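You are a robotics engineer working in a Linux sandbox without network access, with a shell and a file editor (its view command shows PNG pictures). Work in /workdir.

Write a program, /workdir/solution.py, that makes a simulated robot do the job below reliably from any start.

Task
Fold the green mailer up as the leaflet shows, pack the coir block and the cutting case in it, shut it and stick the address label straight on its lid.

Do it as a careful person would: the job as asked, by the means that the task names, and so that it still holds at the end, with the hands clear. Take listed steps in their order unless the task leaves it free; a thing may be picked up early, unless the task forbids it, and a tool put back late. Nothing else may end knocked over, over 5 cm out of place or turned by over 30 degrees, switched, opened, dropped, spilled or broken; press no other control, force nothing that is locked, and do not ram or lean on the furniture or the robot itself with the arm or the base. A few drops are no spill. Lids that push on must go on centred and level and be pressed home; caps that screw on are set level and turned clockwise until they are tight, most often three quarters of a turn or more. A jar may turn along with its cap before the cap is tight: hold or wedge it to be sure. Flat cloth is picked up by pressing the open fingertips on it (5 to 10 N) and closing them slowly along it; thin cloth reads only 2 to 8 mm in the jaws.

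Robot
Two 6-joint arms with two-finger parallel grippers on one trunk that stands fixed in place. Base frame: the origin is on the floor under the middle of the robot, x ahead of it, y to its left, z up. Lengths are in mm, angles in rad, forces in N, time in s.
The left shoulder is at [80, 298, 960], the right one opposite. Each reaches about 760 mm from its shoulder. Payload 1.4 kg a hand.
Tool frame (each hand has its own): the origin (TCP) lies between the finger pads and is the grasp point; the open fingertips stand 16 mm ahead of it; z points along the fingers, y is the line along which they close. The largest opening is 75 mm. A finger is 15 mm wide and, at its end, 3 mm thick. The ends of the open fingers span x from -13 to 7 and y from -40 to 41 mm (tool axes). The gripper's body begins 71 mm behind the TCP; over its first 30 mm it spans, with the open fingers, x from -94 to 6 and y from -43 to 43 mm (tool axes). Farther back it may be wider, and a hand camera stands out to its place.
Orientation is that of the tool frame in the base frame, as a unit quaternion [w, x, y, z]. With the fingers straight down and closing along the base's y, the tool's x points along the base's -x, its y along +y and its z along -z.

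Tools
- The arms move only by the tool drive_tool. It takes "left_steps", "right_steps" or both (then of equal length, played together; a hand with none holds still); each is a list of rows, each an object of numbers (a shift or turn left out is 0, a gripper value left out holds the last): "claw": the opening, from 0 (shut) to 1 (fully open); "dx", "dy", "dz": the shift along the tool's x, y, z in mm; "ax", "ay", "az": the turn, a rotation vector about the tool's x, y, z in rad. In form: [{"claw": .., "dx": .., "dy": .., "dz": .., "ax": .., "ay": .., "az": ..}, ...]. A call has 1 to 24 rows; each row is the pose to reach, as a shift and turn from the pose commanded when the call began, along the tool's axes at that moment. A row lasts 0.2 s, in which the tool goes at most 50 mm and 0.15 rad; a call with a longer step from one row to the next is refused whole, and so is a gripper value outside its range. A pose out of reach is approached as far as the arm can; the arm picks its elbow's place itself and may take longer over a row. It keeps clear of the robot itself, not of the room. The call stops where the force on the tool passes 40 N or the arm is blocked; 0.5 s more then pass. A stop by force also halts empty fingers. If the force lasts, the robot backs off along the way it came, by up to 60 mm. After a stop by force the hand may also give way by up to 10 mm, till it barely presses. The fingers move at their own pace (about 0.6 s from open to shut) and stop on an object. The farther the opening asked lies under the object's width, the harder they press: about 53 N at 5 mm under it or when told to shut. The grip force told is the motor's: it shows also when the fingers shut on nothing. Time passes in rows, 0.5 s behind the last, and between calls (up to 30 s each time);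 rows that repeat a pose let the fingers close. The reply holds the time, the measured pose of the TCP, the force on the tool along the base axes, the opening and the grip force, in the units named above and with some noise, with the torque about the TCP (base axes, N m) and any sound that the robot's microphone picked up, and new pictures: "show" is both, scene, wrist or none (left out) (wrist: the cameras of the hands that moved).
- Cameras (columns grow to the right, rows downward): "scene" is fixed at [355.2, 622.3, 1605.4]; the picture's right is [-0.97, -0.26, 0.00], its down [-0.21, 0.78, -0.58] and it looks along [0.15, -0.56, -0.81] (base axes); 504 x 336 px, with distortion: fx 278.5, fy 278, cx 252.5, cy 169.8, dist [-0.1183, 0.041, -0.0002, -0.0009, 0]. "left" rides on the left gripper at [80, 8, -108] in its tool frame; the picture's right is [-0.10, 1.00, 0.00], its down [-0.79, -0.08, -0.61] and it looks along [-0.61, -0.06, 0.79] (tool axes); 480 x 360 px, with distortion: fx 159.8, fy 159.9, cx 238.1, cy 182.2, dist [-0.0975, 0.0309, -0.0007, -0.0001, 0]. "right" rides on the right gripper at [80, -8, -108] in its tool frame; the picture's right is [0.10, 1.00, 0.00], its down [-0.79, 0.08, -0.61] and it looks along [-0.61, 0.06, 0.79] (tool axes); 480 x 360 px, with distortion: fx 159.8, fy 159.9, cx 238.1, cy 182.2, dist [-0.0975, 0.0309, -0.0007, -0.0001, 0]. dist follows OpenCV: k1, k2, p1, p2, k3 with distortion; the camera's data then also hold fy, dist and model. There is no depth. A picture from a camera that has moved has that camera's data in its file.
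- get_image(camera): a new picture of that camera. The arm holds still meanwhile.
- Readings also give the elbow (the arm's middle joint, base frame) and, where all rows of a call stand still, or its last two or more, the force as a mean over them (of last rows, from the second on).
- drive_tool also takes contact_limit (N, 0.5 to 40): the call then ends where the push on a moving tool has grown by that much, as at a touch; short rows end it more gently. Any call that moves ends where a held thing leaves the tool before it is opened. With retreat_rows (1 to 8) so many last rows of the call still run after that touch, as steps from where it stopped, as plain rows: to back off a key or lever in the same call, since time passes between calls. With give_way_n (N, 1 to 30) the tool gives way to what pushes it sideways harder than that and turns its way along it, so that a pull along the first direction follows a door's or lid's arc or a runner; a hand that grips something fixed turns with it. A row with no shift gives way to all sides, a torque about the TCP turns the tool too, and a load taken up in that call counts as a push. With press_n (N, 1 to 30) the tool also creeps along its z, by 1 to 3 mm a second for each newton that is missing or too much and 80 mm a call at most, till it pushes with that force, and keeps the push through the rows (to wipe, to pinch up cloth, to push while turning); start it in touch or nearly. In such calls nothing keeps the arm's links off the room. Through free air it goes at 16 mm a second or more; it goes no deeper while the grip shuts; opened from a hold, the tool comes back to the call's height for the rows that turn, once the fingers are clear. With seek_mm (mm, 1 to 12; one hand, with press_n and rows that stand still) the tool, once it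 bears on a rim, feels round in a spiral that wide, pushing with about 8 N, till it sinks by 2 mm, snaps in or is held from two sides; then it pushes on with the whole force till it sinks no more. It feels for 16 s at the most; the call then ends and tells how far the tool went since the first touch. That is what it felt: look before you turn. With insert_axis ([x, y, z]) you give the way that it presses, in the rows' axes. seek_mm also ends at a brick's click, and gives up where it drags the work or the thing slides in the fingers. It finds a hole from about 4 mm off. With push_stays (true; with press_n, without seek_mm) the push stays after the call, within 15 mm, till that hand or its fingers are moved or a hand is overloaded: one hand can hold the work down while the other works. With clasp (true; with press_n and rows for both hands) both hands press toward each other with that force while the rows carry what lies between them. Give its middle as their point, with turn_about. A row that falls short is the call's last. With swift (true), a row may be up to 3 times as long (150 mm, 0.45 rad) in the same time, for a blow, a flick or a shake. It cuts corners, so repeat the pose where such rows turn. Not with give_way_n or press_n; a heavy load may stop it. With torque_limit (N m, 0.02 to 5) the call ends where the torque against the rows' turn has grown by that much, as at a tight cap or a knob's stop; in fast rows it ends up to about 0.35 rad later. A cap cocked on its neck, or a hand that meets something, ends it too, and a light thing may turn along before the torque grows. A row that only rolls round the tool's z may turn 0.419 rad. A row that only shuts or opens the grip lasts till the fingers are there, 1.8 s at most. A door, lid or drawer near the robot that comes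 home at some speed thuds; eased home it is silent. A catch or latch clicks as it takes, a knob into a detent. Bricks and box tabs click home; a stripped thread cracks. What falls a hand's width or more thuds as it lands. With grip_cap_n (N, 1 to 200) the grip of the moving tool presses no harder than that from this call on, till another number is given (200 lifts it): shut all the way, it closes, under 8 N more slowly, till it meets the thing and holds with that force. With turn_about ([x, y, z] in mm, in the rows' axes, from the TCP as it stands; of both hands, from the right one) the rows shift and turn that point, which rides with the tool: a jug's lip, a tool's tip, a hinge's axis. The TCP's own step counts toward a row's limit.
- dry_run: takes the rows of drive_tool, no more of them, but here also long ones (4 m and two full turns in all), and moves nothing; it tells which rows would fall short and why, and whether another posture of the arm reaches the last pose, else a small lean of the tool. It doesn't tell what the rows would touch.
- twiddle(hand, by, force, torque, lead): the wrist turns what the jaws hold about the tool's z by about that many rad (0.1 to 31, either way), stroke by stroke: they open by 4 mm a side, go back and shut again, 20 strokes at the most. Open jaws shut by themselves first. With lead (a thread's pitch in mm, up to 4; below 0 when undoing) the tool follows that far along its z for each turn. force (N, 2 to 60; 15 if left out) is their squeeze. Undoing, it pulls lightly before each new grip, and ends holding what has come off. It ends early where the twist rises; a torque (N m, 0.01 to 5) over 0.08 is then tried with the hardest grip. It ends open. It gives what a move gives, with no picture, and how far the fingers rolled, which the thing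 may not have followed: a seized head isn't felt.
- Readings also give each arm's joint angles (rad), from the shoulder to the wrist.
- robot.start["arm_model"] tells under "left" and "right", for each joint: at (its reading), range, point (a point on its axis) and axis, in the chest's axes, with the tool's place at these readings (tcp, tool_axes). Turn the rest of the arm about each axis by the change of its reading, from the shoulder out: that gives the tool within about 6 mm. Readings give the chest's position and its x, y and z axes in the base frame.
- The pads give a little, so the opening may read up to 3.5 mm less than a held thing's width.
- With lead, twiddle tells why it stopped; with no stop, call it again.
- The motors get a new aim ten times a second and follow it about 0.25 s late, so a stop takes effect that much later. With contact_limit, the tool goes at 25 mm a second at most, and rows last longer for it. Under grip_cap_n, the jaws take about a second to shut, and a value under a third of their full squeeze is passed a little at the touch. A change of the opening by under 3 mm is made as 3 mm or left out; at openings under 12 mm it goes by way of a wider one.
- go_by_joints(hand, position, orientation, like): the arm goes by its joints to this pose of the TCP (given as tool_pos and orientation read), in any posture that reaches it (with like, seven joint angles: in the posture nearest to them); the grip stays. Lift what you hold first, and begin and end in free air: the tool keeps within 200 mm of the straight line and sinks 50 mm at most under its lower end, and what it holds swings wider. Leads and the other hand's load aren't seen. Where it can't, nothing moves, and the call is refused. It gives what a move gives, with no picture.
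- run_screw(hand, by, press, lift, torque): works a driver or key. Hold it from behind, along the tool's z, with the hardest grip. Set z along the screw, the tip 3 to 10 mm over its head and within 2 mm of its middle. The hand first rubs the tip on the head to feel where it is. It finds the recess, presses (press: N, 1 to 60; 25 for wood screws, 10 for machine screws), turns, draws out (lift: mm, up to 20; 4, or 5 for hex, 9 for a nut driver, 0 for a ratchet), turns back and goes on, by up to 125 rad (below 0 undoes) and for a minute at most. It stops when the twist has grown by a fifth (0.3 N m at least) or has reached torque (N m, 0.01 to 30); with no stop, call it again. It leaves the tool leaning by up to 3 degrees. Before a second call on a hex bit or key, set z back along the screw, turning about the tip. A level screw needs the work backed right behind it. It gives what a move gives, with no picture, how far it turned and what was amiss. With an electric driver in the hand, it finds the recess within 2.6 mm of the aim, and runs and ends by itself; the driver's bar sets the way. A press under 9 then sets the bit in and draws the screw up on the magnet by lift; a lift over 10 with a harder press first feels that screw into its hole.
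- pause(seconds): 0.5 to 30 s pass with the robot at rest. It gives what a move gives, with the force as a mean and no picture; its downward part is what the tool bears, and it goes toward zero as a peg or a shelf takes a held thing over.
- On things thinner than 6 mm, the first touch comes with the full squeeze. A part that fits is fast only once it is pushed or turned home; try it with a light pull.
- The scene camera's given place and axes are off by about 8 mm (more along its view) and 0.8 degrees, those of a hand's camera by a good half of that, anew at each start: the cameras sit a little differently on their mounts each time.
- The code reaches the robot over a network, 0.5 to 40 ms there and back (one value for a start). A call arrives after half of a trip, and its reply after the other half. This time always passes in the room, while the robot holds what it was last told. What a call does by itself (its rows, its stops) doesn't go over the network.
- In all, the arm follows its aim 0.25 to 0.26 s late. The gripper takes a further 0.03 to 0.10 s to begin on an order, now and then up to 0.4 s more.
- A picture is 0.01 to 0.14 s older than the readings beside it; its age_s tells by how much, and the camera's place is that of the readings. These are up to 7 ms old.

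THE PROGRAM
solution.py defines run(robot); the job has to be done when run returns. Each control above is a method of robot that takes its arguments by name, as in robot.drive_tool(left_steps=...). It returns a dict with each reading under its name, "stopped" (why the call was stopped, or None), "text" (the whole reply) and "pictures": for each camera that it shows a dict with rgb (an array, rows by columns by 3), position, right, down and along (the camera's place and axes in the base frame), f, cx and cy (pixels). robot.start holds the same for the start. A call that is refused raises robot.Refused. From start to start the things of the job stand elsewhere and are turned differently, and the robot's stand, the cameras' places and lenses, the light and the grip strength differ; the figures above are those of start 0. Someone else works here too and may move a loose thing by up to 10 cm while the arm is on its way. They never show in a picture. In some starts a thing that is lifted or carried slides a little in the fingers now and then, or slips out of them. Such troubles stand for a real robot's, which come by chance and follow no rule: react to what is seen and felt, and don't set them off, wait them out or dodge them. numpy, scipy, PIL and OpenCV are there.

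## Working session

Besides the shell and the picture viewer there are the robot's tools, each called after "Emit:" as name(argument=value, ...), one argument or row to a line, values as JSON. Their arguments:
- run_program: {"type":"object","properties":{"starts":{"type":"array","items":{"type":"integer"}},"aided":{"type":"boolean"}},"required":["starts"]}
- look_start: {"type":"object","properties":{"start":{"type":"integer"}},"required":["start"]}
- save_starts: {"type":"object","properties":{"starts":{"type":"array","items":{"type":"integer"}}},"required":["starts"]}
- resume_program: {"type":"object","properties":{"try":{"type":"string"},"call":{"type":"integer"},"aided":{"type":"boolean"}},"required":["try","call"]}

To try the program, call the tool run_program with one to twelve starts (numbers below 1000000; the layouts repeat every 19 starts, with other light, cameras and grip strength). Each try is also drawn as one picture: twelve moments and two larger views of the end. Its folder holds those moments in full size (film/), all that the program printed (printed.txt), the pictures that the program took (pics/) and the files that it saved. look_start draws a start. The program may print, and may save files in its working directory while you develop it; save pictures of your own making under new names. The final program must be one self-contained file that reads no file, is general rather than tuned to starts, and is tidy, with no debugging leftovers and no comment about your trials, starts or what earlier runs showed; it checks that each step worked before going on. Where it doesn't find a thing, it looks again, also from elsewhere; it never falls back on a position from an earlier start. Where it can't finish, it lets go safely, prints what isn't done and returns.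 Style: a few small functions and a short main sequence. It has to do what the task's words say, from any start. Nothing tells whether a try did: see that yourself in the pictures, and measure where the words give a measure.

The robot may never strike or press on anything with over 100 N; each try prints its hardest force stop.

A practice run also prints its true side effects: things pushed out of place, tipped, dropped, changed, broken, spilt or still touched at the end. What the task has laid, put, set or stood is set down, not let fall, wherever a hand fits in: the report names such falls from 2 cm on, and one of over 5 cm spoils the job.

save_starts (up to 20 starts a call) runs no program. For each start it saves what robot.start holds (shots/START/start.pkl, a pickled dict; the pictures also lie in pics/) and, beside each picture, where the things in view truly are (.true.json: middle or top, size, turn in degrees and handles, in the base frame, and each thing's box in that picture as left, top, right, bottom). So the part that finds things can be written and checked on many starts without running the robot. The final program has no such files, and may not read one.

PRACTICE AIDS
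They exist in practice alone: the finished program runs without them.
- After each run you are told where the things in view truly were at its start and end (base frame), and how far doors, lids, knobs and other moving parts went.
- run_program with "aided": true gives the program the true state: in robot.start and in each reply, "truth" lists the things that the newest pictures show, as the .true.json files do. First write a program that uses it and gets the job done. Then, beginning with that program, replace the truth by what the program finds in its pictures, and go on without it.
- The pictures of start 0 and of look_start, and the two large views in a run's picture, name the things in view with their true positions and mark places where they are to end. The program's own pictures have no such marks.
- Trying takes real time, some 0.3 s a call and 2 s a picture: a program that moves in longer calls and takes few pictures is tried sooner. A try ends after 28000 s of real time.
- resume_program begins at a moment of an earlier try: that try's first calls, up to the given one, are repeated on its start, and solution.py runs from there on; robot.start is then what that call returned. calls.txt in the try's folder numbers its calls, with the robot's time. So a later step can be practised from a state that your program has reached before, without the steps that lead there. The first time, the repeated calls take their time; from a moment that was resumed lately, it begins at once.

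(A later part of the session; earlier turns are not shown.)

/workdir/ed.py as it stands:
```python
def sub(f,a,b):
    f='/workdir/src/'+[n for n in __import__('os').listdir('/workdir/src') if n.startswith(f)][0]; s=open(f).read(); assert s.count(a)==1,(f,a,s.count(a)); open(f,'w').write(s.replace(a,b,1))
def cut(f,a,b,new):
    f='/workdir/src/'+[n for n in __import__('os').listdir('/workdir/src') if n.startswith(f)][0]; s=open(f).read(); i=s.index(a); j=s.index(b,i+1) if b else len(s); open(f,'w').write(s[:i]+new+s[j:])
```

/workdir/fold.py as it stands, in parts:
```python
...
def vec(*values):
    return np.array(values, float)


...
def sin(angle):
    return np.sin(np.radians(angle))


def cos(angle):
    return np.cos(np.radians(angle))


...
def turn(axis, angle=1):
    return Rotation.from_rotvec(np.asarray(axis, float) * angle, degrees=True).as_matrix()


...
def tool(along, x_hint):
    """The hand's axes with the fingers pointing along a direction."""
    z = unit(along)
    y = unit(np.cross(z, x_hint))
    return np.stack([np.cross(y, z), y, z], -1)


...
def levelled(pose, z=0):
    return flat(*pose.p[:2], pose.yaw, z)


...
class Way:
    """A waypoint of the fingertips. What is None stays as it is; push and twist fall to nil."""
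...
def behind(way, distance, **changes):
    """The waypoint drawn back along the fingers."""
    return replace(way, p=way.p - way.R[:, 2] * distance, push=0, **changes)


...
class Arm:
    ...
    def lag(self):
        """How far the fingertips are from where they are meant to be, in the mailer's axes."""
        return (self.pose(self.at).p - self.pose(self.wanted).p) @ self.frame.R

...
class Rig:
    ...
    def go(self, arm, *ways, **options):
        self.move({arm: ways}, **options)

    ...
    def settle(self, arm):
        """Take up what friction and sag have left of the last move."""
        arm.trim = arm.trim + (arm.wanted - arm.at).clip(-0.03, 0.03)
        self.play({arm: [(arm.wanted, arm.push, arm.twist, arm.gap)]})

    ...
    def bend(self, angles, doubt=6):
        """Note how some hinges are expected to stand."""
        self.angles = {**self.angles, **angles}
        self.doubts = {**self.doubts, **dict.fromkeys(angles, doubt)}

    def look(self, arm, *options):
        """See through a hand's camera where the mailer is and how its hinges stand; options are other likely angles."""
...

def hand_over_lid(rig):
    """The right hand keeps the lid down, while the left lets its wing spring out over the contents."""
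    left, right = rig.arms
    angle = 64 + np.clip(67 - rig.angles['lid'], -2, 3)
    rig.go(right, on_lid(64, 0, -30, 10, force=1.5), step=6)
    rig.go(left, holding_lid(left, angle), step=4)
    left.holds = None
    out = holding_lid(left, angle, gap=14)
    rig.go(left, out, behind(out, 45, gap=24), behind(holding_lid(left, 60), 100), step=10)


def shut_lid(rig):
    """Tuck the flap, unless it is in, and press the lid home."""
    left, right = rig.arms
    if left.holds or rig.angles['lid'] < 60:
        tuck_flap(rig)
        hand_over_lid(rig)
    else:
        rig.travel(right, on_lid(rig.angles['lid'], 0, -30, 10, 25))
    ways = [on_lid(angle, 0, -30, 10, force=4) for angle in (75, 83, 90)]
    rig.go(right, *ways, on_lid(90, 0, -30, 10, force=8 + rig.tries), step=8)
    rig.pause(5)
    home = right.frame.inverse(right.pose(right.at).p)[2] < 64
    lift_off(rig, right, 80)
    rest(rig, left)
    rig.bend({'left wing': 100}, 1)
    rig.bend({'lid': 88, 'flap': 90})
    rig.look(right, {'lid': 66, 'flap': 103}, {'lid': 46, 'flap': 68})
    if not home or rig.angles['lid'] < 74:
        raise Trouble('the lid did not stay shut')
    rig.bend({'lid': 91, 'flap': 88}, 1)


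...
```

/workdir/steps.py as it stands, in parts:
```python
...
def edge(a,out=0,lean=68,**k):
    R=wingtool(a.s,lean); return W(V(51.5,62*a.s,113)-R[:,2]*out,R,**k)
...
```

Emit:
resume_program(
  try="107_start57",
  call=331,
  aided=true,
)

```text
start 57: the program ran to its end; ended at 718 s after 26 calls; force stops 0; side effects: none; picture: runs/110_start57/film.png
truly, at the start (base frame, mm): green mailer middle [463.0, 121.0, 736.0], turned -82.0 degrees; coir block middle [461.0, 426.0, 743.0], turned -86.0 degrees; green mailer inside top [467.0, 121.0, 738.0], turned -82.0 degrees; cutting case middle [566.0, 416.0, 743.0], turned 76.0 degrees; address label middle [530.0, -239.0, 810.0], turned -115.0 degrees; green mailer right front ear middle [399.0, -3.0, 736.0], turned to -0.0 degrees (shut 90.0, open 0.0); green mailer front wall middle [383.0, 110.0, 736.0], turned to 0.0 degrees (shut 90.0, open 0.0); green mailer left front ear middle [369.0, 224.0, 736.0], turned to -0.0 degrees (shut 90.0, open 0.0); green mailer right outer wall middle [480.0, -3.0, 736.0], turned to -0.0 degrees (shut 90.0, open 0.0); green mailer right wall top middle [484.0, -36.0, 736.0], turned to -0.0 degrees (shut 90.0, open 0.0); green mailer right inner wall middle [488.0, -68.0, 736.0], turned to -0.0 degrees (shut 90.0, open 0.0); green mailer left wall top middle [442.0, 278.0, 736.0], turned to -0.0 degrees (shut 90.0, open 0.0); green mailer left outer wall middle [446.0, 245.0, 736.0], turned to -0.0 degrees (shut 90.0, open 0.0); green mailer left inner wall middle [438.0, 310.0, 736.0], turned to -0.0 degrees (shut 90.0, open 0.0); green mailer left back ear middle [527.0, 245.0, 736.0], turned to 0.0 degrees (shut 90.0, open 0.0); green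 mailer right back ear middle [557.0, 18.0, 736.0], turned to 0.0 degrees (shut 90.0, open 0.0)
truly, at the end (base frame, mm): green mailer middle [508.0, -53.0, 736.0], turned -85.0 degrees; green mailer lid middle [508.0, -53.0, 793.0], turned to 91.4 degrees (shut 90.0, open 0.0); green mailer front wall middle [456.0, -57.0, 766.0], turned to 89.1 degrees (shut 90.0, open 0.0); green mailer tuck flap middle [459.0, -57.0, 765.0], turned to 88.2 degrees (shut 90.0, open 0.0); green mailer right wall top middle [517.0, -145.0, 796.0], turned to 87.7 degrees (shut 90.0, open 0.0); green mailer left wall top middle [499.0, 40.0, 796.0], turned to 85.5 degrees (shut 90.0, open 0.0); green mailer back wall middle [558.0, -48.0, 766.0], turned to 91.3 degrees (shut 90.0, open 0.0); green mailer right lid wing middle [517.0, -137.0, 772.0], turned to 89.5 degrees (shut 90.0, open 0.0); green mailer left lid wing middle [502.0, 27.0, 772.0], turned to 103.3 degrees (shut 90.0, open 0.0); green mailer right inner wall middle [516.0, -141.0, 767.0], turned to 91.6 degrees (shut 90.0, open 0.0); green mailer right front ear middle [487.0, -148.0, 765.0], turned to 89.4 degrees (shut 90.0, open 0.0); green mailer right outer wall middle [517.0, -148.0, 766.0], turned to 89.5 degrees (shut 90.0, open 0.0); green mailer left inner wall middle [500.0, 36.0, 767.0], turned to 93.7 degrees (shut 90.0, open 0.0); green mailer left outer wall middle [499.0, 43.0, 766.0], turned to 89.5 degrees (shut 90.0, open 0.0); label feeder middle [573.0, -259.0, 772.0], turned -115.0 degrees; leaflet middle [868.0, 52.0, 868.0], turned -90.0 degrees
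truly, parts that move: green mailer right front ear turns from 90 (shut) to 0 (open) degrees: -0 at the start, -0 to 89.4 on the way, 89.4 at the end; green mailer front wall turns from 90 (shut) to 0 (open) degrees: 0 at the start, 0 to 89.5 on the way, 89.1 at the end; green mailer left front ear turns from 90 (shut) to 0 (open) degrees: -0 at the start, -0 to -0 on the way, -0 at the end; green mailer right outer wall turns from 90 (shut) to 0 (open) degrees: -0 at the start, -0 to 89.5 on the way, 89.5 at the end; green mailer right wall top turns from 90 (shut) to 0 (open) degrees: -0 at the start, -0 to 87.7 on the way, 87.7 at the end; green mailer right inner wall turns from 90 (shut) to 0 (open) degrees: -0 at the start, -0 to 91.6 on the way, 91.6 at the end; green mailer left wall top turns from 90 (shut) to 0 (open) degrees: -0 at the start, -0 to 86.7 on the way, 85.5 at the end; green mailer left outer wall turns from 90 (shut) to 0 (open) degrees: -0 at the start, -0 to 90.3 on the way, 89.5 at the end
```

```bash
cd /workdir; cat > tmp/e.py <<'EOF'
from ed import *
sub('8p', '''def shut_lid(rig):''', '''def in_gap(u, v, force=0):
    """One left finger in the gap between the tucked flap and the wing's edge, the other before the flap."""
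    R = turn(Y, 9) @ tool(vec(0, -sin(62), -cos(62)), -Z)
    return behind(Way(vec(u - 13.5, 66, 70), R, 24), v, push=force * X) if False else replace(behind(Way(vec(u - 13.5, 66, 70), R, 24), v), push=force * X)


def square_left_wing(rig):
    """The pinch has bent the left wing too far in: draw it out to the wall by its edge."""
    left = rig.left
    left.frame = levelled(rig.right.frame)
    rig.bend({'left wing': 100}, 1)
    rig.go(left, in_gap(-40, 90))
    rig.look(left)
    for u in (-40, -44, -36):
        rig.go(left, in_gap(u, 30), step=12)
        rig.settle(left)
        rig.go(left, in_gap(u, 0), Way(), step=6)
        if left.lag[1] < 5:
            rig.go(left, in_gap(-36, 0, 2), step=4)
            rig.go(left, in_gap(-36, 28, 2), step=4)
            break
    rig.go(left, in_gap(-40, 90))


def shut_lid(rig):''')
sub('8p', "        hand_over_lid(rig)\n", "        hand_over_lid(rig)\n        square_left_wing(rig)\n")
sub('8p', "    return behind(Way(vec(u - 13.5, 66, 70), R, 24), v, push=force * X) if False else replace(", "    return replace(")
EOF
PYTHONPATH=. python3 tmp/e.py; ./b 'show=("hand_over_lid","shut_lid","square"), resume="107_start57/shut_lid", stop="stick_label"'; ./sim.py 0 shut_lid -v 2>&1 | grep -E 'square|hand_over|TROUBLE'
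```

```text
(no output)
```

Emit:
resume_program(
  try="107_start57",
  call=331,
  aided=true,
)

```text
start 57: the program ran to its end; ended at 727 s after 31 calls; force stops 0; side effects: none; picture: runs/111_start57/film.png
truly, at the start (base frame, mm): green mailer middle [463.0, 121.0, 736.0], turned -82.0 degrees; coir block middle [461.0, 426.0, 743.0], turned -86.0 degrees; green mailer inside top [467.0, 121.0, 738.0], turned -82.0 degrees; cutting case middle [566.0, 416.0, 743.0], turned 76.0 degrees; address label middle [530.0, -239.0, 810.0], turned -115.0 degrees; green mailer right front ear middle [399.0, -3.0, 736.0], turned to -0.0 degrees (shut 90.0, open 0.0); green mailer front wall middle [383.0, 110.0, 736.0], turned to 0.0 degrees (shut 90.0, open 0.0); green mailer left front ear middle [369.0, 224.0, 736.0], turned to -0.0 degrees (shut 90.0, open 0.0); green mailer right outer wall middle [480.0, -3.0, 736.0], turned to -0.0 degrees (shut 90.0, open 0.0); green mailer right wall top middle [484.0, -36.0, 736.0], turned to -0.0 degrees (shut 90.0, open 0.0); green mailer right inner wall middle [488.0, -68.0, 736.0], turned to -0.0 degrees (shut 90.0, open 0.0); green mailer left wall top middle [442.0, 278.0, 736.0], turned to -0.0 degrees (shut 90.0, open 0.0); green mailer left outer wall middle [446.0, 245.0, 736.0], turned to -0.0 degrees (shut 90.0, open 0.0); green mailer left inner wall middle [438.0, 310.0, 736.0], turned to -0.0 degrees (shut 90.0, open 0.0); green mailer left back ear middle [527.0, 245.0, 736.0], turned to 0.0 degrees (shut 90.0, open 0.0); green mailer right back ear middle [557.0, 18.0, 736.0], turned to 0.0 degrees (shut 90.0, open 0.0)
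truly, at the end (base frame, mm): green mailer middle [514.0, -66.0, 736.0], turned -90.0 degrees; green mailer lid middle [514.0, -66.0, 793.0], turned to 91.4 degrees (shut 90.0, open 0.0); green mailer front wall middle [462.0, -66.0, 766.0], turned to 89.1 degrees (shut 90.0, open 0.0); green mailer tuck flap middle [465.0, -66.0, 765.0], turned to 88.2 degrees (shut 90.0, open 0.0); green mailer left wall top middle [514.0, 27.0, 796.0], turned to 85.6 degrees (shut 90.0, open 0.0); green mailer right wall top middle [514.0, -159.0, 796.0], turned to 87.7 degrees (shut 90.0, open 0.0); green mailer left lid wing middle [515.0, 15.0, 772.0], turned to 101.2 degrees (shut 90.0, open 0.0); green mailer back wall middle [565.0, -66.0, 766.0], turned to 91.3 degrees (shut 90.0, open 0.0); green mailer left inner wall middle [514.0, 23.0, 767.0], turned to 93.7 degrees (shut 90.0, open 0.0); green mailer right lid wing middle [515.0, -151.0, 772.0], turned to 89.4 degrees (shut 90.0, open 0.0); green mailer left outer wall middle [514.0, 30.0, 766.0], turned to 89.5 degrees (shut 90.0, open 0.0); green mailer right inner wall middle [514.0, -155.0, 767.0], turned to 91.6 degrees (shut 90.0, open 0.0); green mailer right outer wall middle [514.0, -162.0, 766.0], turned to 89.5 degrees (shut 90.0, open 0.0); label feeder middle [573.0, -259.0, 772.0], turned -115.0 degrees; leaflet middle [868.0, 52.0, 868.0], turned -90.0 degrees
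truly, parts that move: green mailer right front ear turns from 90 (shut) to 0 (open) degrees: -0 at the start, -0 to 89.4 on the way, 89.4 at the end; green mailer front wall turns from 90 (shut) to 0 (open) degrees: 0 at the start, 0 to 89.5 on the way, 89.1 at the end; green mailer left front ear turns from 90 (shut) to 0 (open) degrees: -0 at the start, -0 to -0 on the way, -0 at the end; green mailer right outer wall turns from 90 (shut) to 0 (open) degrees: -0 at the start, -0 to 89.5 on the way, 89.5 at the end; green mailer right wall top turns from 90 (shut) to 0 (open) degrees: -0 at the start, -0 to 87.7 on the way, 87.7 at the end; green mailer right inner wall turns from 90 (shut) to 0 (open) degrees: -0 at the start, -0 to 91.6 on the way, 91.6 at the end; green mailer left wall top turns from 90 (shut) to 0 (open) degrees: -0 at the start, -0 to 85.6 on the way, 85.6 at the end; green mailer left outer wall turns from 90 (shut) to 0 (open) degrees: -0 at the start, -0 to 89.6 on the way, 89.5 at the end
```

```bash
cd /workdir; ./lg 111_start57 'LOOK tuck_flap r.*flap' '===== stick' 40; ./sheet.py 111_start57 left 3 1.0 349 362
```

```text
346 LOOK tuck_flap r 0.76/71 [512 -58   1] 5.8 tilt [-0.2 -0.3] err [ 0.2 -3.9] 0.6 lid:70/65 flap:103/105 Lwing:172/172 Rwing:93/90
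347 hand_over_lid r [-9  0 95] d [-2  1 -3] |  coir[-3 -8 13] cutt[-1 -8 30] Lwing:172 lid:65 flap:105 Rwing:90 @[512 -54] 5.1 tilt 1
348 hand_over_lid l [ 9 54 81] d [-9 -3 -1] w 6.2 |  coir[-3 -9 11] cutt[-2 -8 28] Lwing:172 lid:62 flap:105 Rwing:90 @[511 -54] 4.6
349 hand_over_lid l [-10 151  94] d [ 1  1 -3] w 22.3 |  coir[ -3 -10  11] cutt[-1 -9 28] lid:62 flap:105 Rwing:90 Lwing:103 @[511 -52] 4.6
350 square_left_wing l [-47 145 112] d [-1 -1 -1] w 22.3 |  coir[ -3 -10  11] cutt[-1 -9 28] lid:62 flap:105 Rwing:90 Lwing:103 @[511 -52] 4.6
351 LOOK square_left_wing l 0.75/88 [515 -54   0] 6.8 tilt [ 0.6 -0.5] err [ 4.1 -1.9] 2.2 lid:63/62 flap:103/105 Lwing:100/103 Rwing:93/90
352 square_left_wing l [-51  92  84] d [-1 -1 -1] w 22.3 |  coir[ -3 -10  11] cutt[-1 -9 28] lid:62 flap:105 Lwing:103 Rwing:90 @[510 -52] 4.6
354 square_left_wing l [-53  66  70] d [-1  3 -2] w 22.3 |  coir[-2 -8 11] cutt[ 0 -9 28] lid:63 flap:105 Lwing:106 Rwing:89 @[513 -63] 4.0
355 square_left_wing l [-49  66  70] d [ 5  6 -2] w 22.3 |  coir[-3 -9 11] cutt[-1 -9 28] lid:63 flap:105 Lwing:109 Rwing:89 @[514 -65] 2.3
356 square_left_wing l [-47  91  83] d [14  3  2] |  coir[-2 -9 11] cutt[ 0 -8 28] lid:63 flap:105 Lwing:101 Rwing:89 @[514 -66] 0.0
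357 square_left_wing l [-47 145 112] d [0 1 1] |  coir[-2 -9 11] cutt[ 0 -8 28] lid:63 flap:105 Lwing:101 Rwing:89 @[514 -66] 0.0
358 shut_lid r [-18   0  65] d [-7  0 -7] |  coir[-2 -9 11] cutt[ 0 -8 28] lid:91 flap:88 Lwing:101 Rwing:89 @[514 -66] 0.0
360 lift_off r [-18   0 145] d [-2  3 -3] |  coir[-2 -9 11] cutt[ 0 -8 28] lid:91 flap:88 Lwing:101 Rwing:89 @[514 -66] 0.0
   options 0.84/88 0.84/73 0.67/62
362 LOOK shut_lid r 0.84/88 [511 -69   3] 1.6 tilt [ 1.2 -0.3] err [-2.3 -3.3] 1.6 lid:83/91 flap:90/88 Lwing:100/101 Rwing:93/89
===== stick_label call 362 125s
/workdir/runs/111_start57 9
```

View /workdir/tmp/c.png

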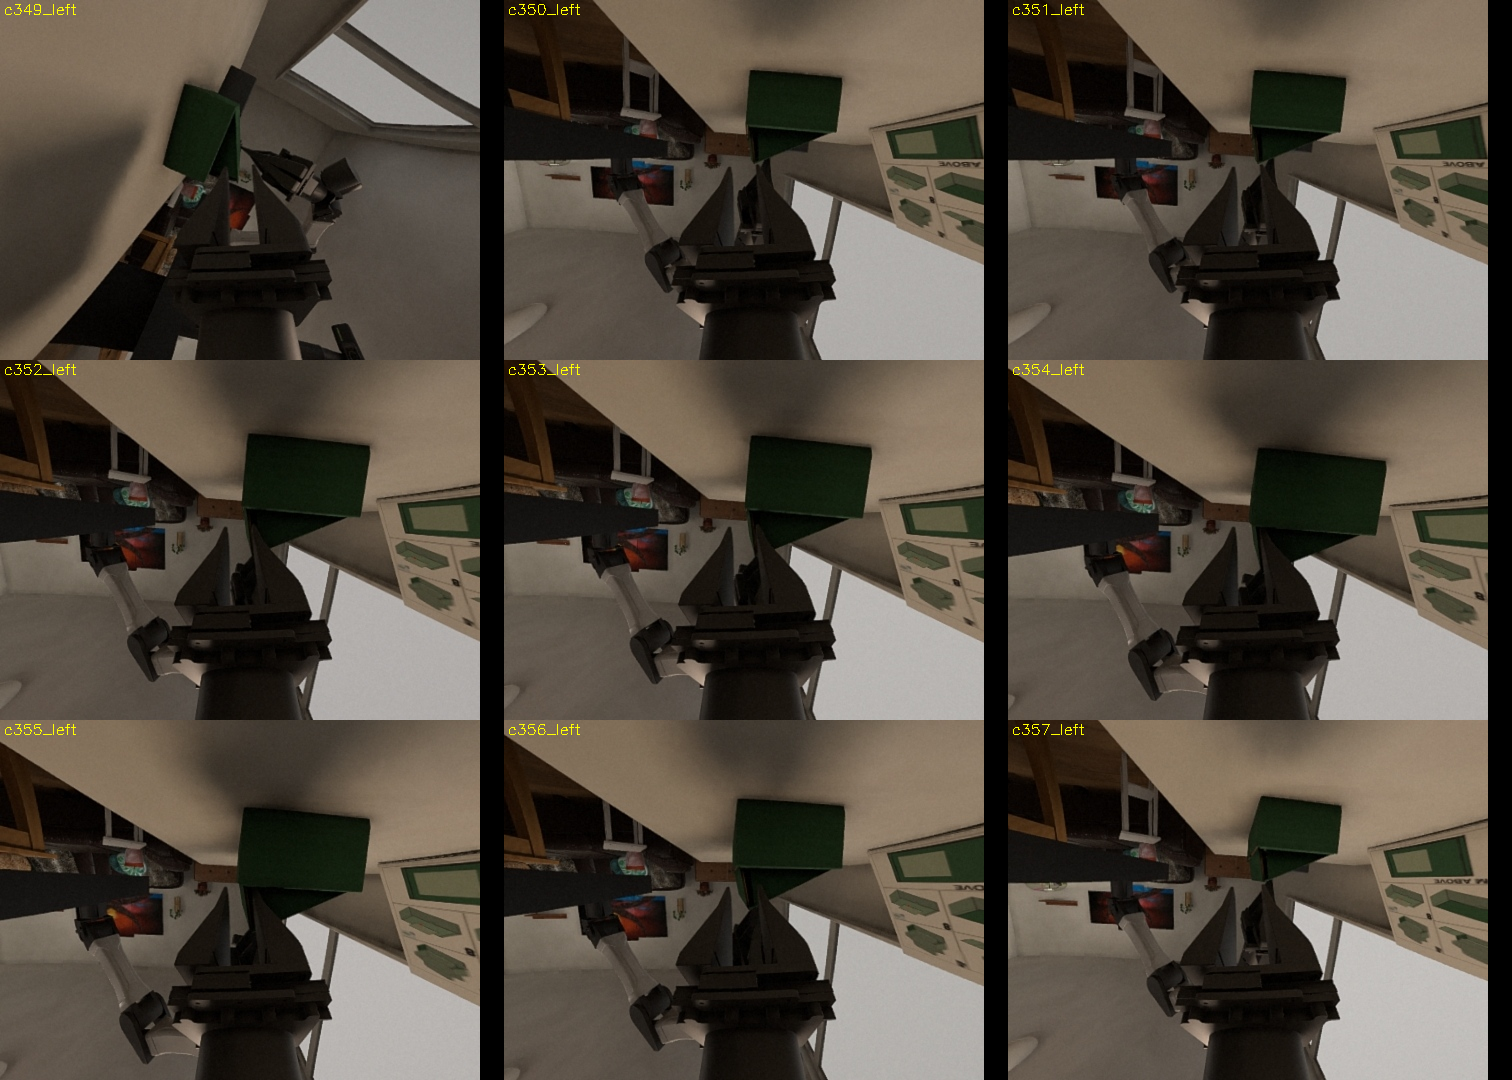

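```bash
cd /workdir; cat > tmp/z.py <<'EOF'
import sys, cv2, numpy as np
run=sys.argv[1]; x0,x1,y0,y1=map(int,sys.argv[2].split(',')); T=[]
for n in sys.argv[3:]:
    a=cv2.imread(f'runs/{run}/c{n}.jpg')[y0:y1,x0:x1]; a=((a/255.)**0.45*255).astype(np.uint8); a=cv2.resize(a,None,fx=4,fy=4,interpolation=cv2.INTER_CUBIC); cv2.putText(a,n,(2,14),0,.5,(0,255,255),1); T.append(a)
while len(T)%3: T.append(0*T[0])
cv2.imwrite('tmp/c.png',np.vstack([np.hstack(T[i:i+3]) for i in range(0,len(T),3)]))
EOF
python3 tmp/z.py 111_start57 205,315,120,225 351_left 353_left 354_left 355_left 356_left 357_left
```

```text
(no output)
```

View /workdir/tmp/c.png

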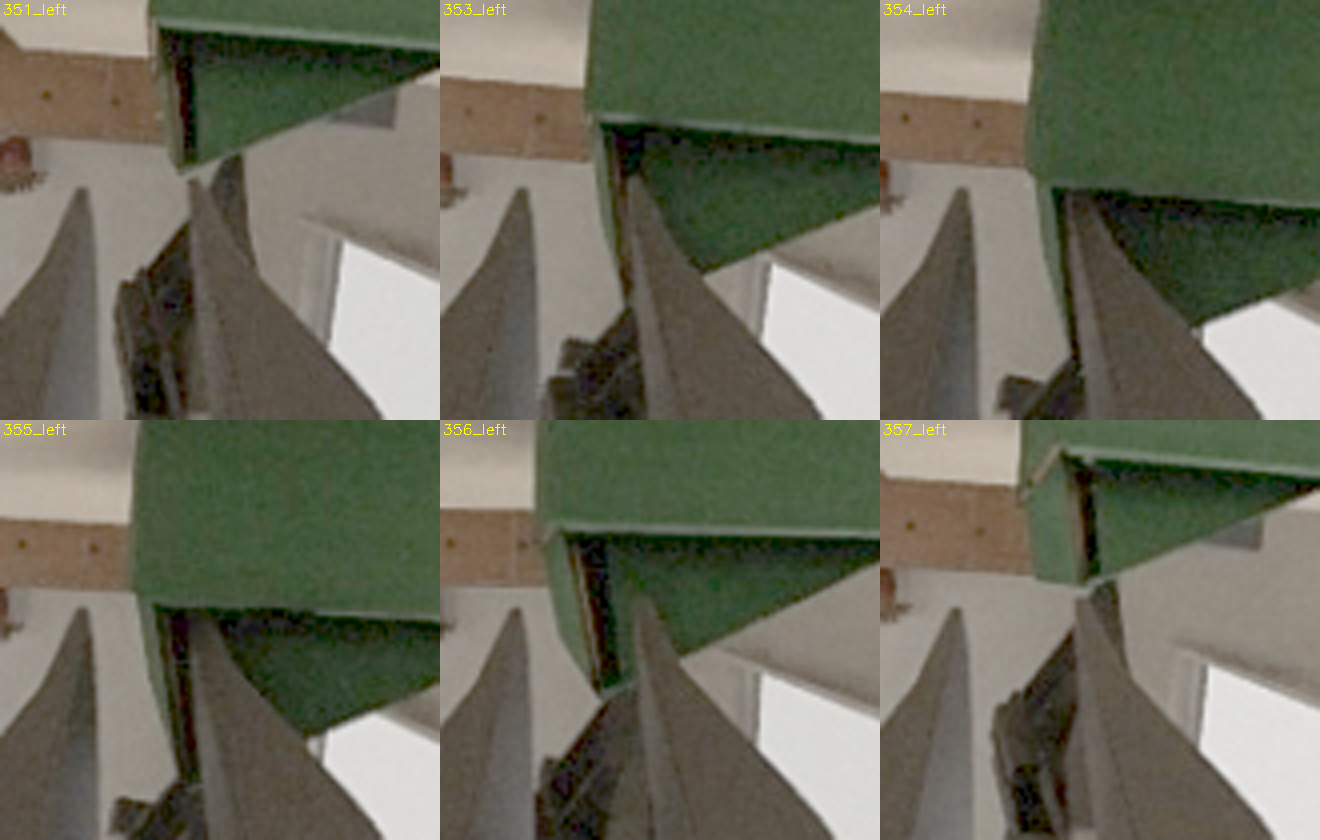

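```bash
cd /workdir && ls && wc -l final_v1.py solution.py src/*.py && cat src/8p_lid.py
```

```text
__pycache__
b
box.py
build
chk.py
devlib.py
dry.py
ed.py
final_v1.py
fold.py
kin2.py
lg
lib.py
ll
log.txt
mot2.py
old
opt.py
pics
runs
sheet.py
shots
sim.py
simhooks.py
solution.py
src
start0
steps.py
tmp
vis.py
  2101 final_v1.py
  2242 solution.py
   123 src/1_geometry.py
   172 src/2_arms.py
   314 src/3_vision.py
   234 src/4_rig.py
    84 src/5_calibrate.py
   123 src/6_things.py
   234 src/7_walls.py
   247 src/8_sides.py
   317 src/8p_lid.py
   188 src/8q_label.py
    90 src/9_main.py
  6469 total
# ---------------------------------------------------------------- packing and shutting

BLOCK_PLACE, CASE_PLACE = Pose(vec(-1, -8, 3), turn(Z, 90)), Pose(vec(-1, -6, 20), turn(Z, 97))


def turn_for_packing(rig):
    """Turn the box so that its front faces the things and its lid is out of the wrist's way."""
    left = rig.left
    take_wall(rig, left)
    inside = [Way(vec(u, 0, z), aim(0, 0, 90)) for u, z in ((0, 7), (0, 80), (-110, 20))]
    rig.carry(left, best_spot(rig, flat(440, 170, -105), {left: inside + [on_wall(left), behind(on_wall(left), 70)]}))
    let_go(rig, left, 36, 60)


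def look_inside(rig, name, place):
    """The pose of a thing in the box, or None if it is not seen there."""
    left = rig.left
    rig.travel(left, Way((-105, 0, 130), aim(0, 0, 90), gap=2 * SIZES[name][1] + 13))
    pose, score = search_thing(rig.look(left), 'packed ' + name, levelled(left.frame) @ place, 40)
    return pose if score > 0.38 and name not in rig.things else None


def fetch(rig, name, place):
    """Take a thing from the table and lay it into the box."""
    left, upright = rig.left, GRIPS[:2]
    before = levelled(left.frame) @ Pose(-110 * X, place.R)
    if plan_grip(rig, rig.things.get(name) or find_thing(rig, name), before, upright)[0] < 3:
        others = [rig.things[other].p for other in CONTENTS if other != name and other in rig.things]
        park(rig, name, max(parking_spots(rig), key=lambda spot: min([norm(spot.p - p) for p in others] + [99])))
    pose, grip, before = hover(rig, name, before, upright)
    pick(rig, name, pose, grip)
    bring(rig, grip, pose, before)
    rig.go(left, Way((-105, 0, 76)), Way((*place.p[:2], 76)))
    rig.settle(left)
    set_down(rig, name, grip, Pose(left.frame(place.p + 3 * Y), before.R))


def shift(rig, name, pose, goal):
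    """Set a thing right that lies in the box."""
    _, grip, goal = plan_grip(rig, goal, goal, GRIPS[:2])
    pose = Pose(pose.p, turn(Z, wrap(pose.yaw - goal.yaw, 180)) @ goal.R)
    rig.go(rig.left, Way(75 * Z, grip.R), frame=pose)
    pick(rig, name, pose, grip)
    rig.go(rig.left, Way(grip.p + 10 * Z), frame=pose, step=5)
    set_down(rig, name, grip, goal)


def pack(rig, name, place, leeway):
    """Lay a thing into the middle of the box, clear of where the lid's wings come down."""
    if look_inside(rig, name, place) is None:
        fetch(rig, name, place)
    for _ in range(3):
        pose = look_inside(rig, name, place)
        goal = levelled(rig.left.frame) @ place
        if pose is None or (abs(goal.inverse(pose.p)[:2]) < (leeway, 14)).all() and abs(wrap(pose.yaw - goal.yaw, 180)) < 15:
            return
        shift(rig, name, pose, goal)


def pack_block(rig):
    pack(rig, 'coir block', BLOCK_PLACE, 14)


def pack_case(rig):
    pack(rig, 'cutting case', CASE_PLACE, 7)


def wing_tool(arm):
    lean = 77 if arm.side > 0 else 52
    return tool(vec(0, -arm.side * sin(lean), -cos(lean)), -Z)


def on_wing(arm, angle, force=0, behind_lid=7, r=33):
    """One finger leads a wing round to an angle, while the other keeps behind the upright lid."""
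    along, inward = arm.side * Y * cos(angle) - X * sin(angle), -X * cos(angle) - arm.side * Y * sin(angle)
    finger = vec(51.5, 85 * arm.side, 108) + r * along - np.interp(angle, (0, 90), (4, 2)) * inward
    gap = max(53 + behind_lid - finger[0], 14)
    return Way(finger + X * gap / 2, wing_tool(arm), gap, force * inward)


def lid_frame(rig, arm):
    """The mailer's frame, shifted and tipped along with the lid from where that stands upright."""
    seen = card_points(arm.frame, rig.angles, vec(158, 0, 1.5)[None])[0]
    R = arm.frame.R @ turn(Y, -rig.angles['lid'] * (rig.angles['lid'] > 15))
    return Pose(seen - R @ vec(51.5, 0, 108), R)


def beside_lid(arm, **more):
    """The jaws round the lid's side, where its wing comes to lie."""
    return Way(vec(51.5, 60 * arm.side, 108), wing_tool(arm), **more)


def take_lid(rig, arm):
    way = beside_lid(arm, gap=40)
    rig.travel(arm, behind(way, 88), lid_frame(rig, arm))
    rig.look(arm)
    rig.go(arm, behind(way, 80), way, frame=lid_frame(rig, arm))
    pinch(rig, arm, 'lid')
    rig.go(arm, Way(way.p))
    rig.bend({'lid': 0})


def squeezing(arm, gap):
    """Waypoints that lay a half folded wing against the lid and squeeze both together to a gap."""
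    return [on_wing(arm, 145, 0, 5), on_wing(arm, 158, 0, 3), Way((52 - max(gap, 5) / 2, 54 * arm.side, 108), gap=gap), Way()]


def fold_wing(rig, arm, gap):
    """Fold a wing against the lid, which the other hand holds."""
    way = partial(on_wing, arm)
    rig.go(rig.other(arm), Way(push=-6 * Z))
    rig.travel(arm, behind(way(-18), 55), lid_frame(rig, arm))
    rig.look(arm)
    lid = lid_frame(rig, arm)
    rig.go(arm, behind(way(-18), 45), way(-18), frame=lid)
    rig.go(arm, way(0, 3.5), way(20, 3.5), frame=lid, step=8)
    for force in (3.5, 6, 8.5):
        rig.go(arm, way(45, force, r=35), frame=lid, step=8)
        if arm.lag[0] < 5:
            break
    rig.go(arm, *[way(angle, 4.5) for angle in (70, 90, 110)], way(130), frame=lid, step=8)
    rig.go(arm, *squeezing(arm, gap), frame=lid, step=8, grip_cap_n=25)
    rig.pause(6)


def press_wings_in(rig):
    """Press both folded wings in at once, so that the box stays where it is, till the left one lies against the lid."""
    left, right = rig.arms
    for arm in rig.arms:
        rig.travel(arm, behind(on_wing(arm, 75), 55), lid_frame(rig, arm))
        rig.look(arm)
    lid = lid_frame(rig, left)
    rig.move({arm: [behind(on_wing(arm, 75), 45), on_wing(arm, 75), on_wing(arm, 90, 1), on_wing(arm, 110, 2),
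                    on_wing(arm, 130, 2), *squeezing(arm, gap)] for arm, gap in ((left, 0), (right, 18))}, lid, 8, grip_cap_n=25)
    let_go(rig, right, 20)
    rest(rig, right)


def take_left_wing(rig):
    """Get the lid into the left hand, together with its wing, which is folded against it."""
    left, right = rig.arms
    if left.holds == 'lid':
        return
    if rig.angles['right wing'] > 45:
        press_wings_in(rig)
    else:
        take_lid(rig, right)
        if left.holds:
            let_go(rig, left, 36, 80)
        fold_wing(rig, left, 0)
    pinch(rig, left, 'lid', 5.9)
    rig.bend({'left wing': 172}, 1)
    if right.holds:
        let_go(rig, right, 30, 85)


def turn_for_shutting(rig):
    """Turn the box back, so that each hand has a wing on its side; dragged, it would shake its contents about."""
    left = rig.left
    take_wall(rig, left)
    work = {arm: [behind(on_wing(arm, -18), 55), on_wing(arm, 90), on_wing(arm, 172)] for arm in rig.arms}
    work[left].append(on_wall(left))
    rig.carry(left, best_spot(rig, flat(445, 10, -2), work), lift=26)


def fold_wings(rig):
    right = rig.right
    take_left_wing(rig)
    fold_wing(rig, right, 18)
    let_go(rig, right, 20)
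    rig.bend({'right wing': 94})
    review(rig, ['right wing'])
    if rig.angles['right wing'] < 45:
        raise Trouble('the right wing did not stay in')
    rig.bend({'right wing': 93}, 1)


def draw(rig, start, goal, R=None):
    """Draw what lies under a point in the box along with the right fingertips."""
    rig.go(rig.right, Way((*start[:2], 52), R), step=15)
    rig.go(rig.right, Way(start, push=-3 * Z), Way(goal, push=1.5 * unit(goal - start) - 3 * Z), Way((*goal[:2], 61)), step=4)


def centre_contents(rig):
    """Draw case and block back, should they have slid to where a wing or the flap comes down."""
    right, middle, block_drawn = rig.right, vec(-1, -4, 36), False
    for _ in range(5):
        rig.travel(right, Way((-15, -15, 115), aim(-30, -20, 75), gap=0))
        view = rig.view(right)
        fits = [search_thing(view, 'packed cutting case', right.frame @ place, 28, 15) for place in (CASE_PLACE, CASE_PLACE @ HALF_TURN)]
        pose, score = max(fits, key=lambda fit: fit[1])
        start = right.frame.inverse(pose.p) * vec(1, 1, 0) + 36 * Z
        if score < 0.1 or norm(middle - start) < 12:
            break
        draw(rig, start, middle)
        if start[0] < -11 and not block_drawn:               # it goes the same way as the case
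            block_drawn = True
            draw(rig, vec(-31, -8, 20), vec(-14, -8, 20), aim(-5, -25, 90))
    rest(rig, right)


def holding_lid(arm, angle, **more):
    hinge, R = vec(51.5, 0, 60.8), turn(Y, -angle)
    return Way(hinge + R @ vec(-2, 54 * arm.side, 47.2), R @ wing_tool(arm), **more)


def on_lid(lid, flap, r, lean, off=4, force=0):
    """The right fingertips on the flap (r > 0 from its hinge) or on the lid (r < 0)."""
    along, inward = swing(X, 90 + lid + flap * (r > 0))
    p = vec(51.5, 0, 60.8) + 99.4 * swing(X, 90 + lid)[0] + r * along - off * inward
    return Way(p, aim(-lean, -20, 75), 0, force * inward)


def press_flap(rig, stages, extra):
    """The right hand presses on the flap, while the left holds the lid against that."""
    pushing = [on_lid(*stage, force=extra + (6 if stage[1] < 70 else 7.5)) for stage in stages]
    holding = [holding_lid(rig.left, stage[0]) for stage in stages]
    for push, hold in zip(pushing, holding):
        against = -push.push * vec(1, 1, 0)
        hold.push, hold.twist = against - 4 * Z, np.cross(push.p - hold.p, against) * Z * 1.5
    rig.move({rig.left: holding, rig.right: pushing}, step=8)


def bend_flap(rig):
    """Bend the flap round and lower the lid with it, pressing harder where the flap does not follow."""
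    extra = 0
    for stages in ([(45, 10, 44, 10), (45, 30, 44, 12)], [(45, 55, 43, 15)], [(42, 80, 42, 25)], [(40, 102, 41, 32), (40, 122, 40, 36)],
                   [(50, 122, 39, 38), (57, 122, 37, 40)], [(62, 120, 33, 40), (67, 116, 29, 40)]):
        press_flap(rig, stages, extra)
        while rig.right.lag @ unit(on_lid(*stages[-1], force=1).push) < -9:
            extra += 1.5
            if extra > 4.5:
                raise Trouble('the flap did not bend')
            press_flap(rig, stages[-1:], extra)


def tuck_flap(rig):
    """Bend the flap and lead it in behind the front wall."""
    left, right = rig.arms
    work = {left: [holding_lid(left, 0), holding_lid(left, 67), behind(holding_lid(left, 60), 100)],
            right: [on_lid(45, 0, 44, 10, 50), on_lid(40, 116, 34, 36), on_lid(67, 116, 28, 40), on_lid(90, 0, -30, 10)]}
    take_left_wing(rig)
    rig.go(left, *[holding_lid(left, angle) for angle in np.linspace(rig.angles['lid'], 0, 4)[1:]], step=10)
    rig.bend({'lid': 0})
    rig.carry(left, best_spot(rig, flat(485, -5, 2), work, (60, 45, 20)))
    rig.go(left, *[holding_lid(left, angle, push=-5 * Z) for angle in (0, 15, 30, 45)], step=10)
    rig.bend({'lid': 45}, 8)
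    rig.travel(right, on_lid(45, 0, 44, 10, 50))
    rig.look(right, *({'flap': angle} for angle in (0, 35, 75)))
    rig.go(right, on_lid(45, 0, 44, 10, 6), step=12)
    bend_flap(rig)
    rig.move({left: [holding_lid(left, 67, push=-4 * Z)], right: [on_lid(67, 100, 25, 40, 14)]})
    rig.go(right, Way((-65, 0, 125), aim(-25, -20, 75)), Way((-20, 0, 125)), on_lid(64, 0, -30, 10, 18), step=12)
    rig.bend({'lid': 66, 'flap': 103})
    rig.look(right, {'lid': 62, 'flap': 55})
    if rig.angles['flap'] < 85:
        raise Trouble('the flap did not go in')


def hand_over_lid(rig):
    """The right hand keeps the lid down, while the left lets its wing spring out over the contents."""
    left, right = rig.arms
    angle = 64 + np.clip(67 - rig.angles['lid'], -2, 3)
    rig.go(right, on_lid(64, 0, -30, 10, force=1.5), step=6)
    rig.go(left, holding_lid(left, angle), step=4)
    left.holds = None
    out = holding_lid(left, angle, gap=14)
    rig.go(left, out, behind(out, 45, gap=24), behind(holding_lid(left, 60), 100), step=10)


def in_gap(u, v, force=0):
    """One left finger in the gap between the tucked flap and the wing's edge, the other before the flap."""
    R = turn(Y, 9) @ tool(vec(0, -sin(62), -cos(62)), -Z)
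    return replace(behind(Way(vec(u - 13.5, 66, 70), R, 24), v), push=force * X)


def square_left_wing(rig):
    """The pinch has bent the left wing too far in: draw it out to the wall by its edge."""
    left = rig.left
    left.frame = levelled(rig.right.frame)
    rig.bend({'left wing': 100}, 1)
    rig.go(left, in_gap(-40, 90))
    rig.look(left)
    for u in (-40, -44, -36):
        rig.go(left, in_gap(u, 30), step=12)
        rig.settle(left)
        rig.go(left, in_gap(u, 0), Way(), step=6)
        if left.lag[1] < 5:
            rig.go(left, in_gap(-36, 0, 2), step=4)
            rig.go(left, in_gap(-36, 28, 2), step=4)
            break
    rig.go(left, in_gap(-40, 90))


def shut_lid(rig):
    """Tuck the flap, unless it is in, and press the lid home."""
    left, right = rig.arms
    if left.holds or rig.angles['lid'] < 60:
        tuck_flap(rig)
        hand_over_lid(rig)
        square_left_wing(rig)
    else:
        rig.travel(right, on_lid(rig.angles['lid'], 0, -30, 10, 25))
    ways = [on_lid(angle, 0, -30, 10, force=4) for angle in (75, 83, 90)]
    rig.go(right, *ways, on_lid(90, 0, -30, 10, force=8 + rig.tries), step=8)
    rig.pause(5)
    home = right.frame.inverse(right.pose(right.at).p)[2] < 64
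    lift_off(rig, right, 80)
    rest(rig, left)
    rig.bend({'left wing': 100}, 1)
    rig.bend({'lid': 88, 'flap': 90})
    rig.look(right, {'lid': 66, 'flap': 103}, {'lid': 46, 'flap': 68})
    if not home or rig.angles['lid'] < 74:
        raise Trouble('the lid did not stay shut')
    rig.bend({'lid': 91, 'flap': 88}, 1)
```

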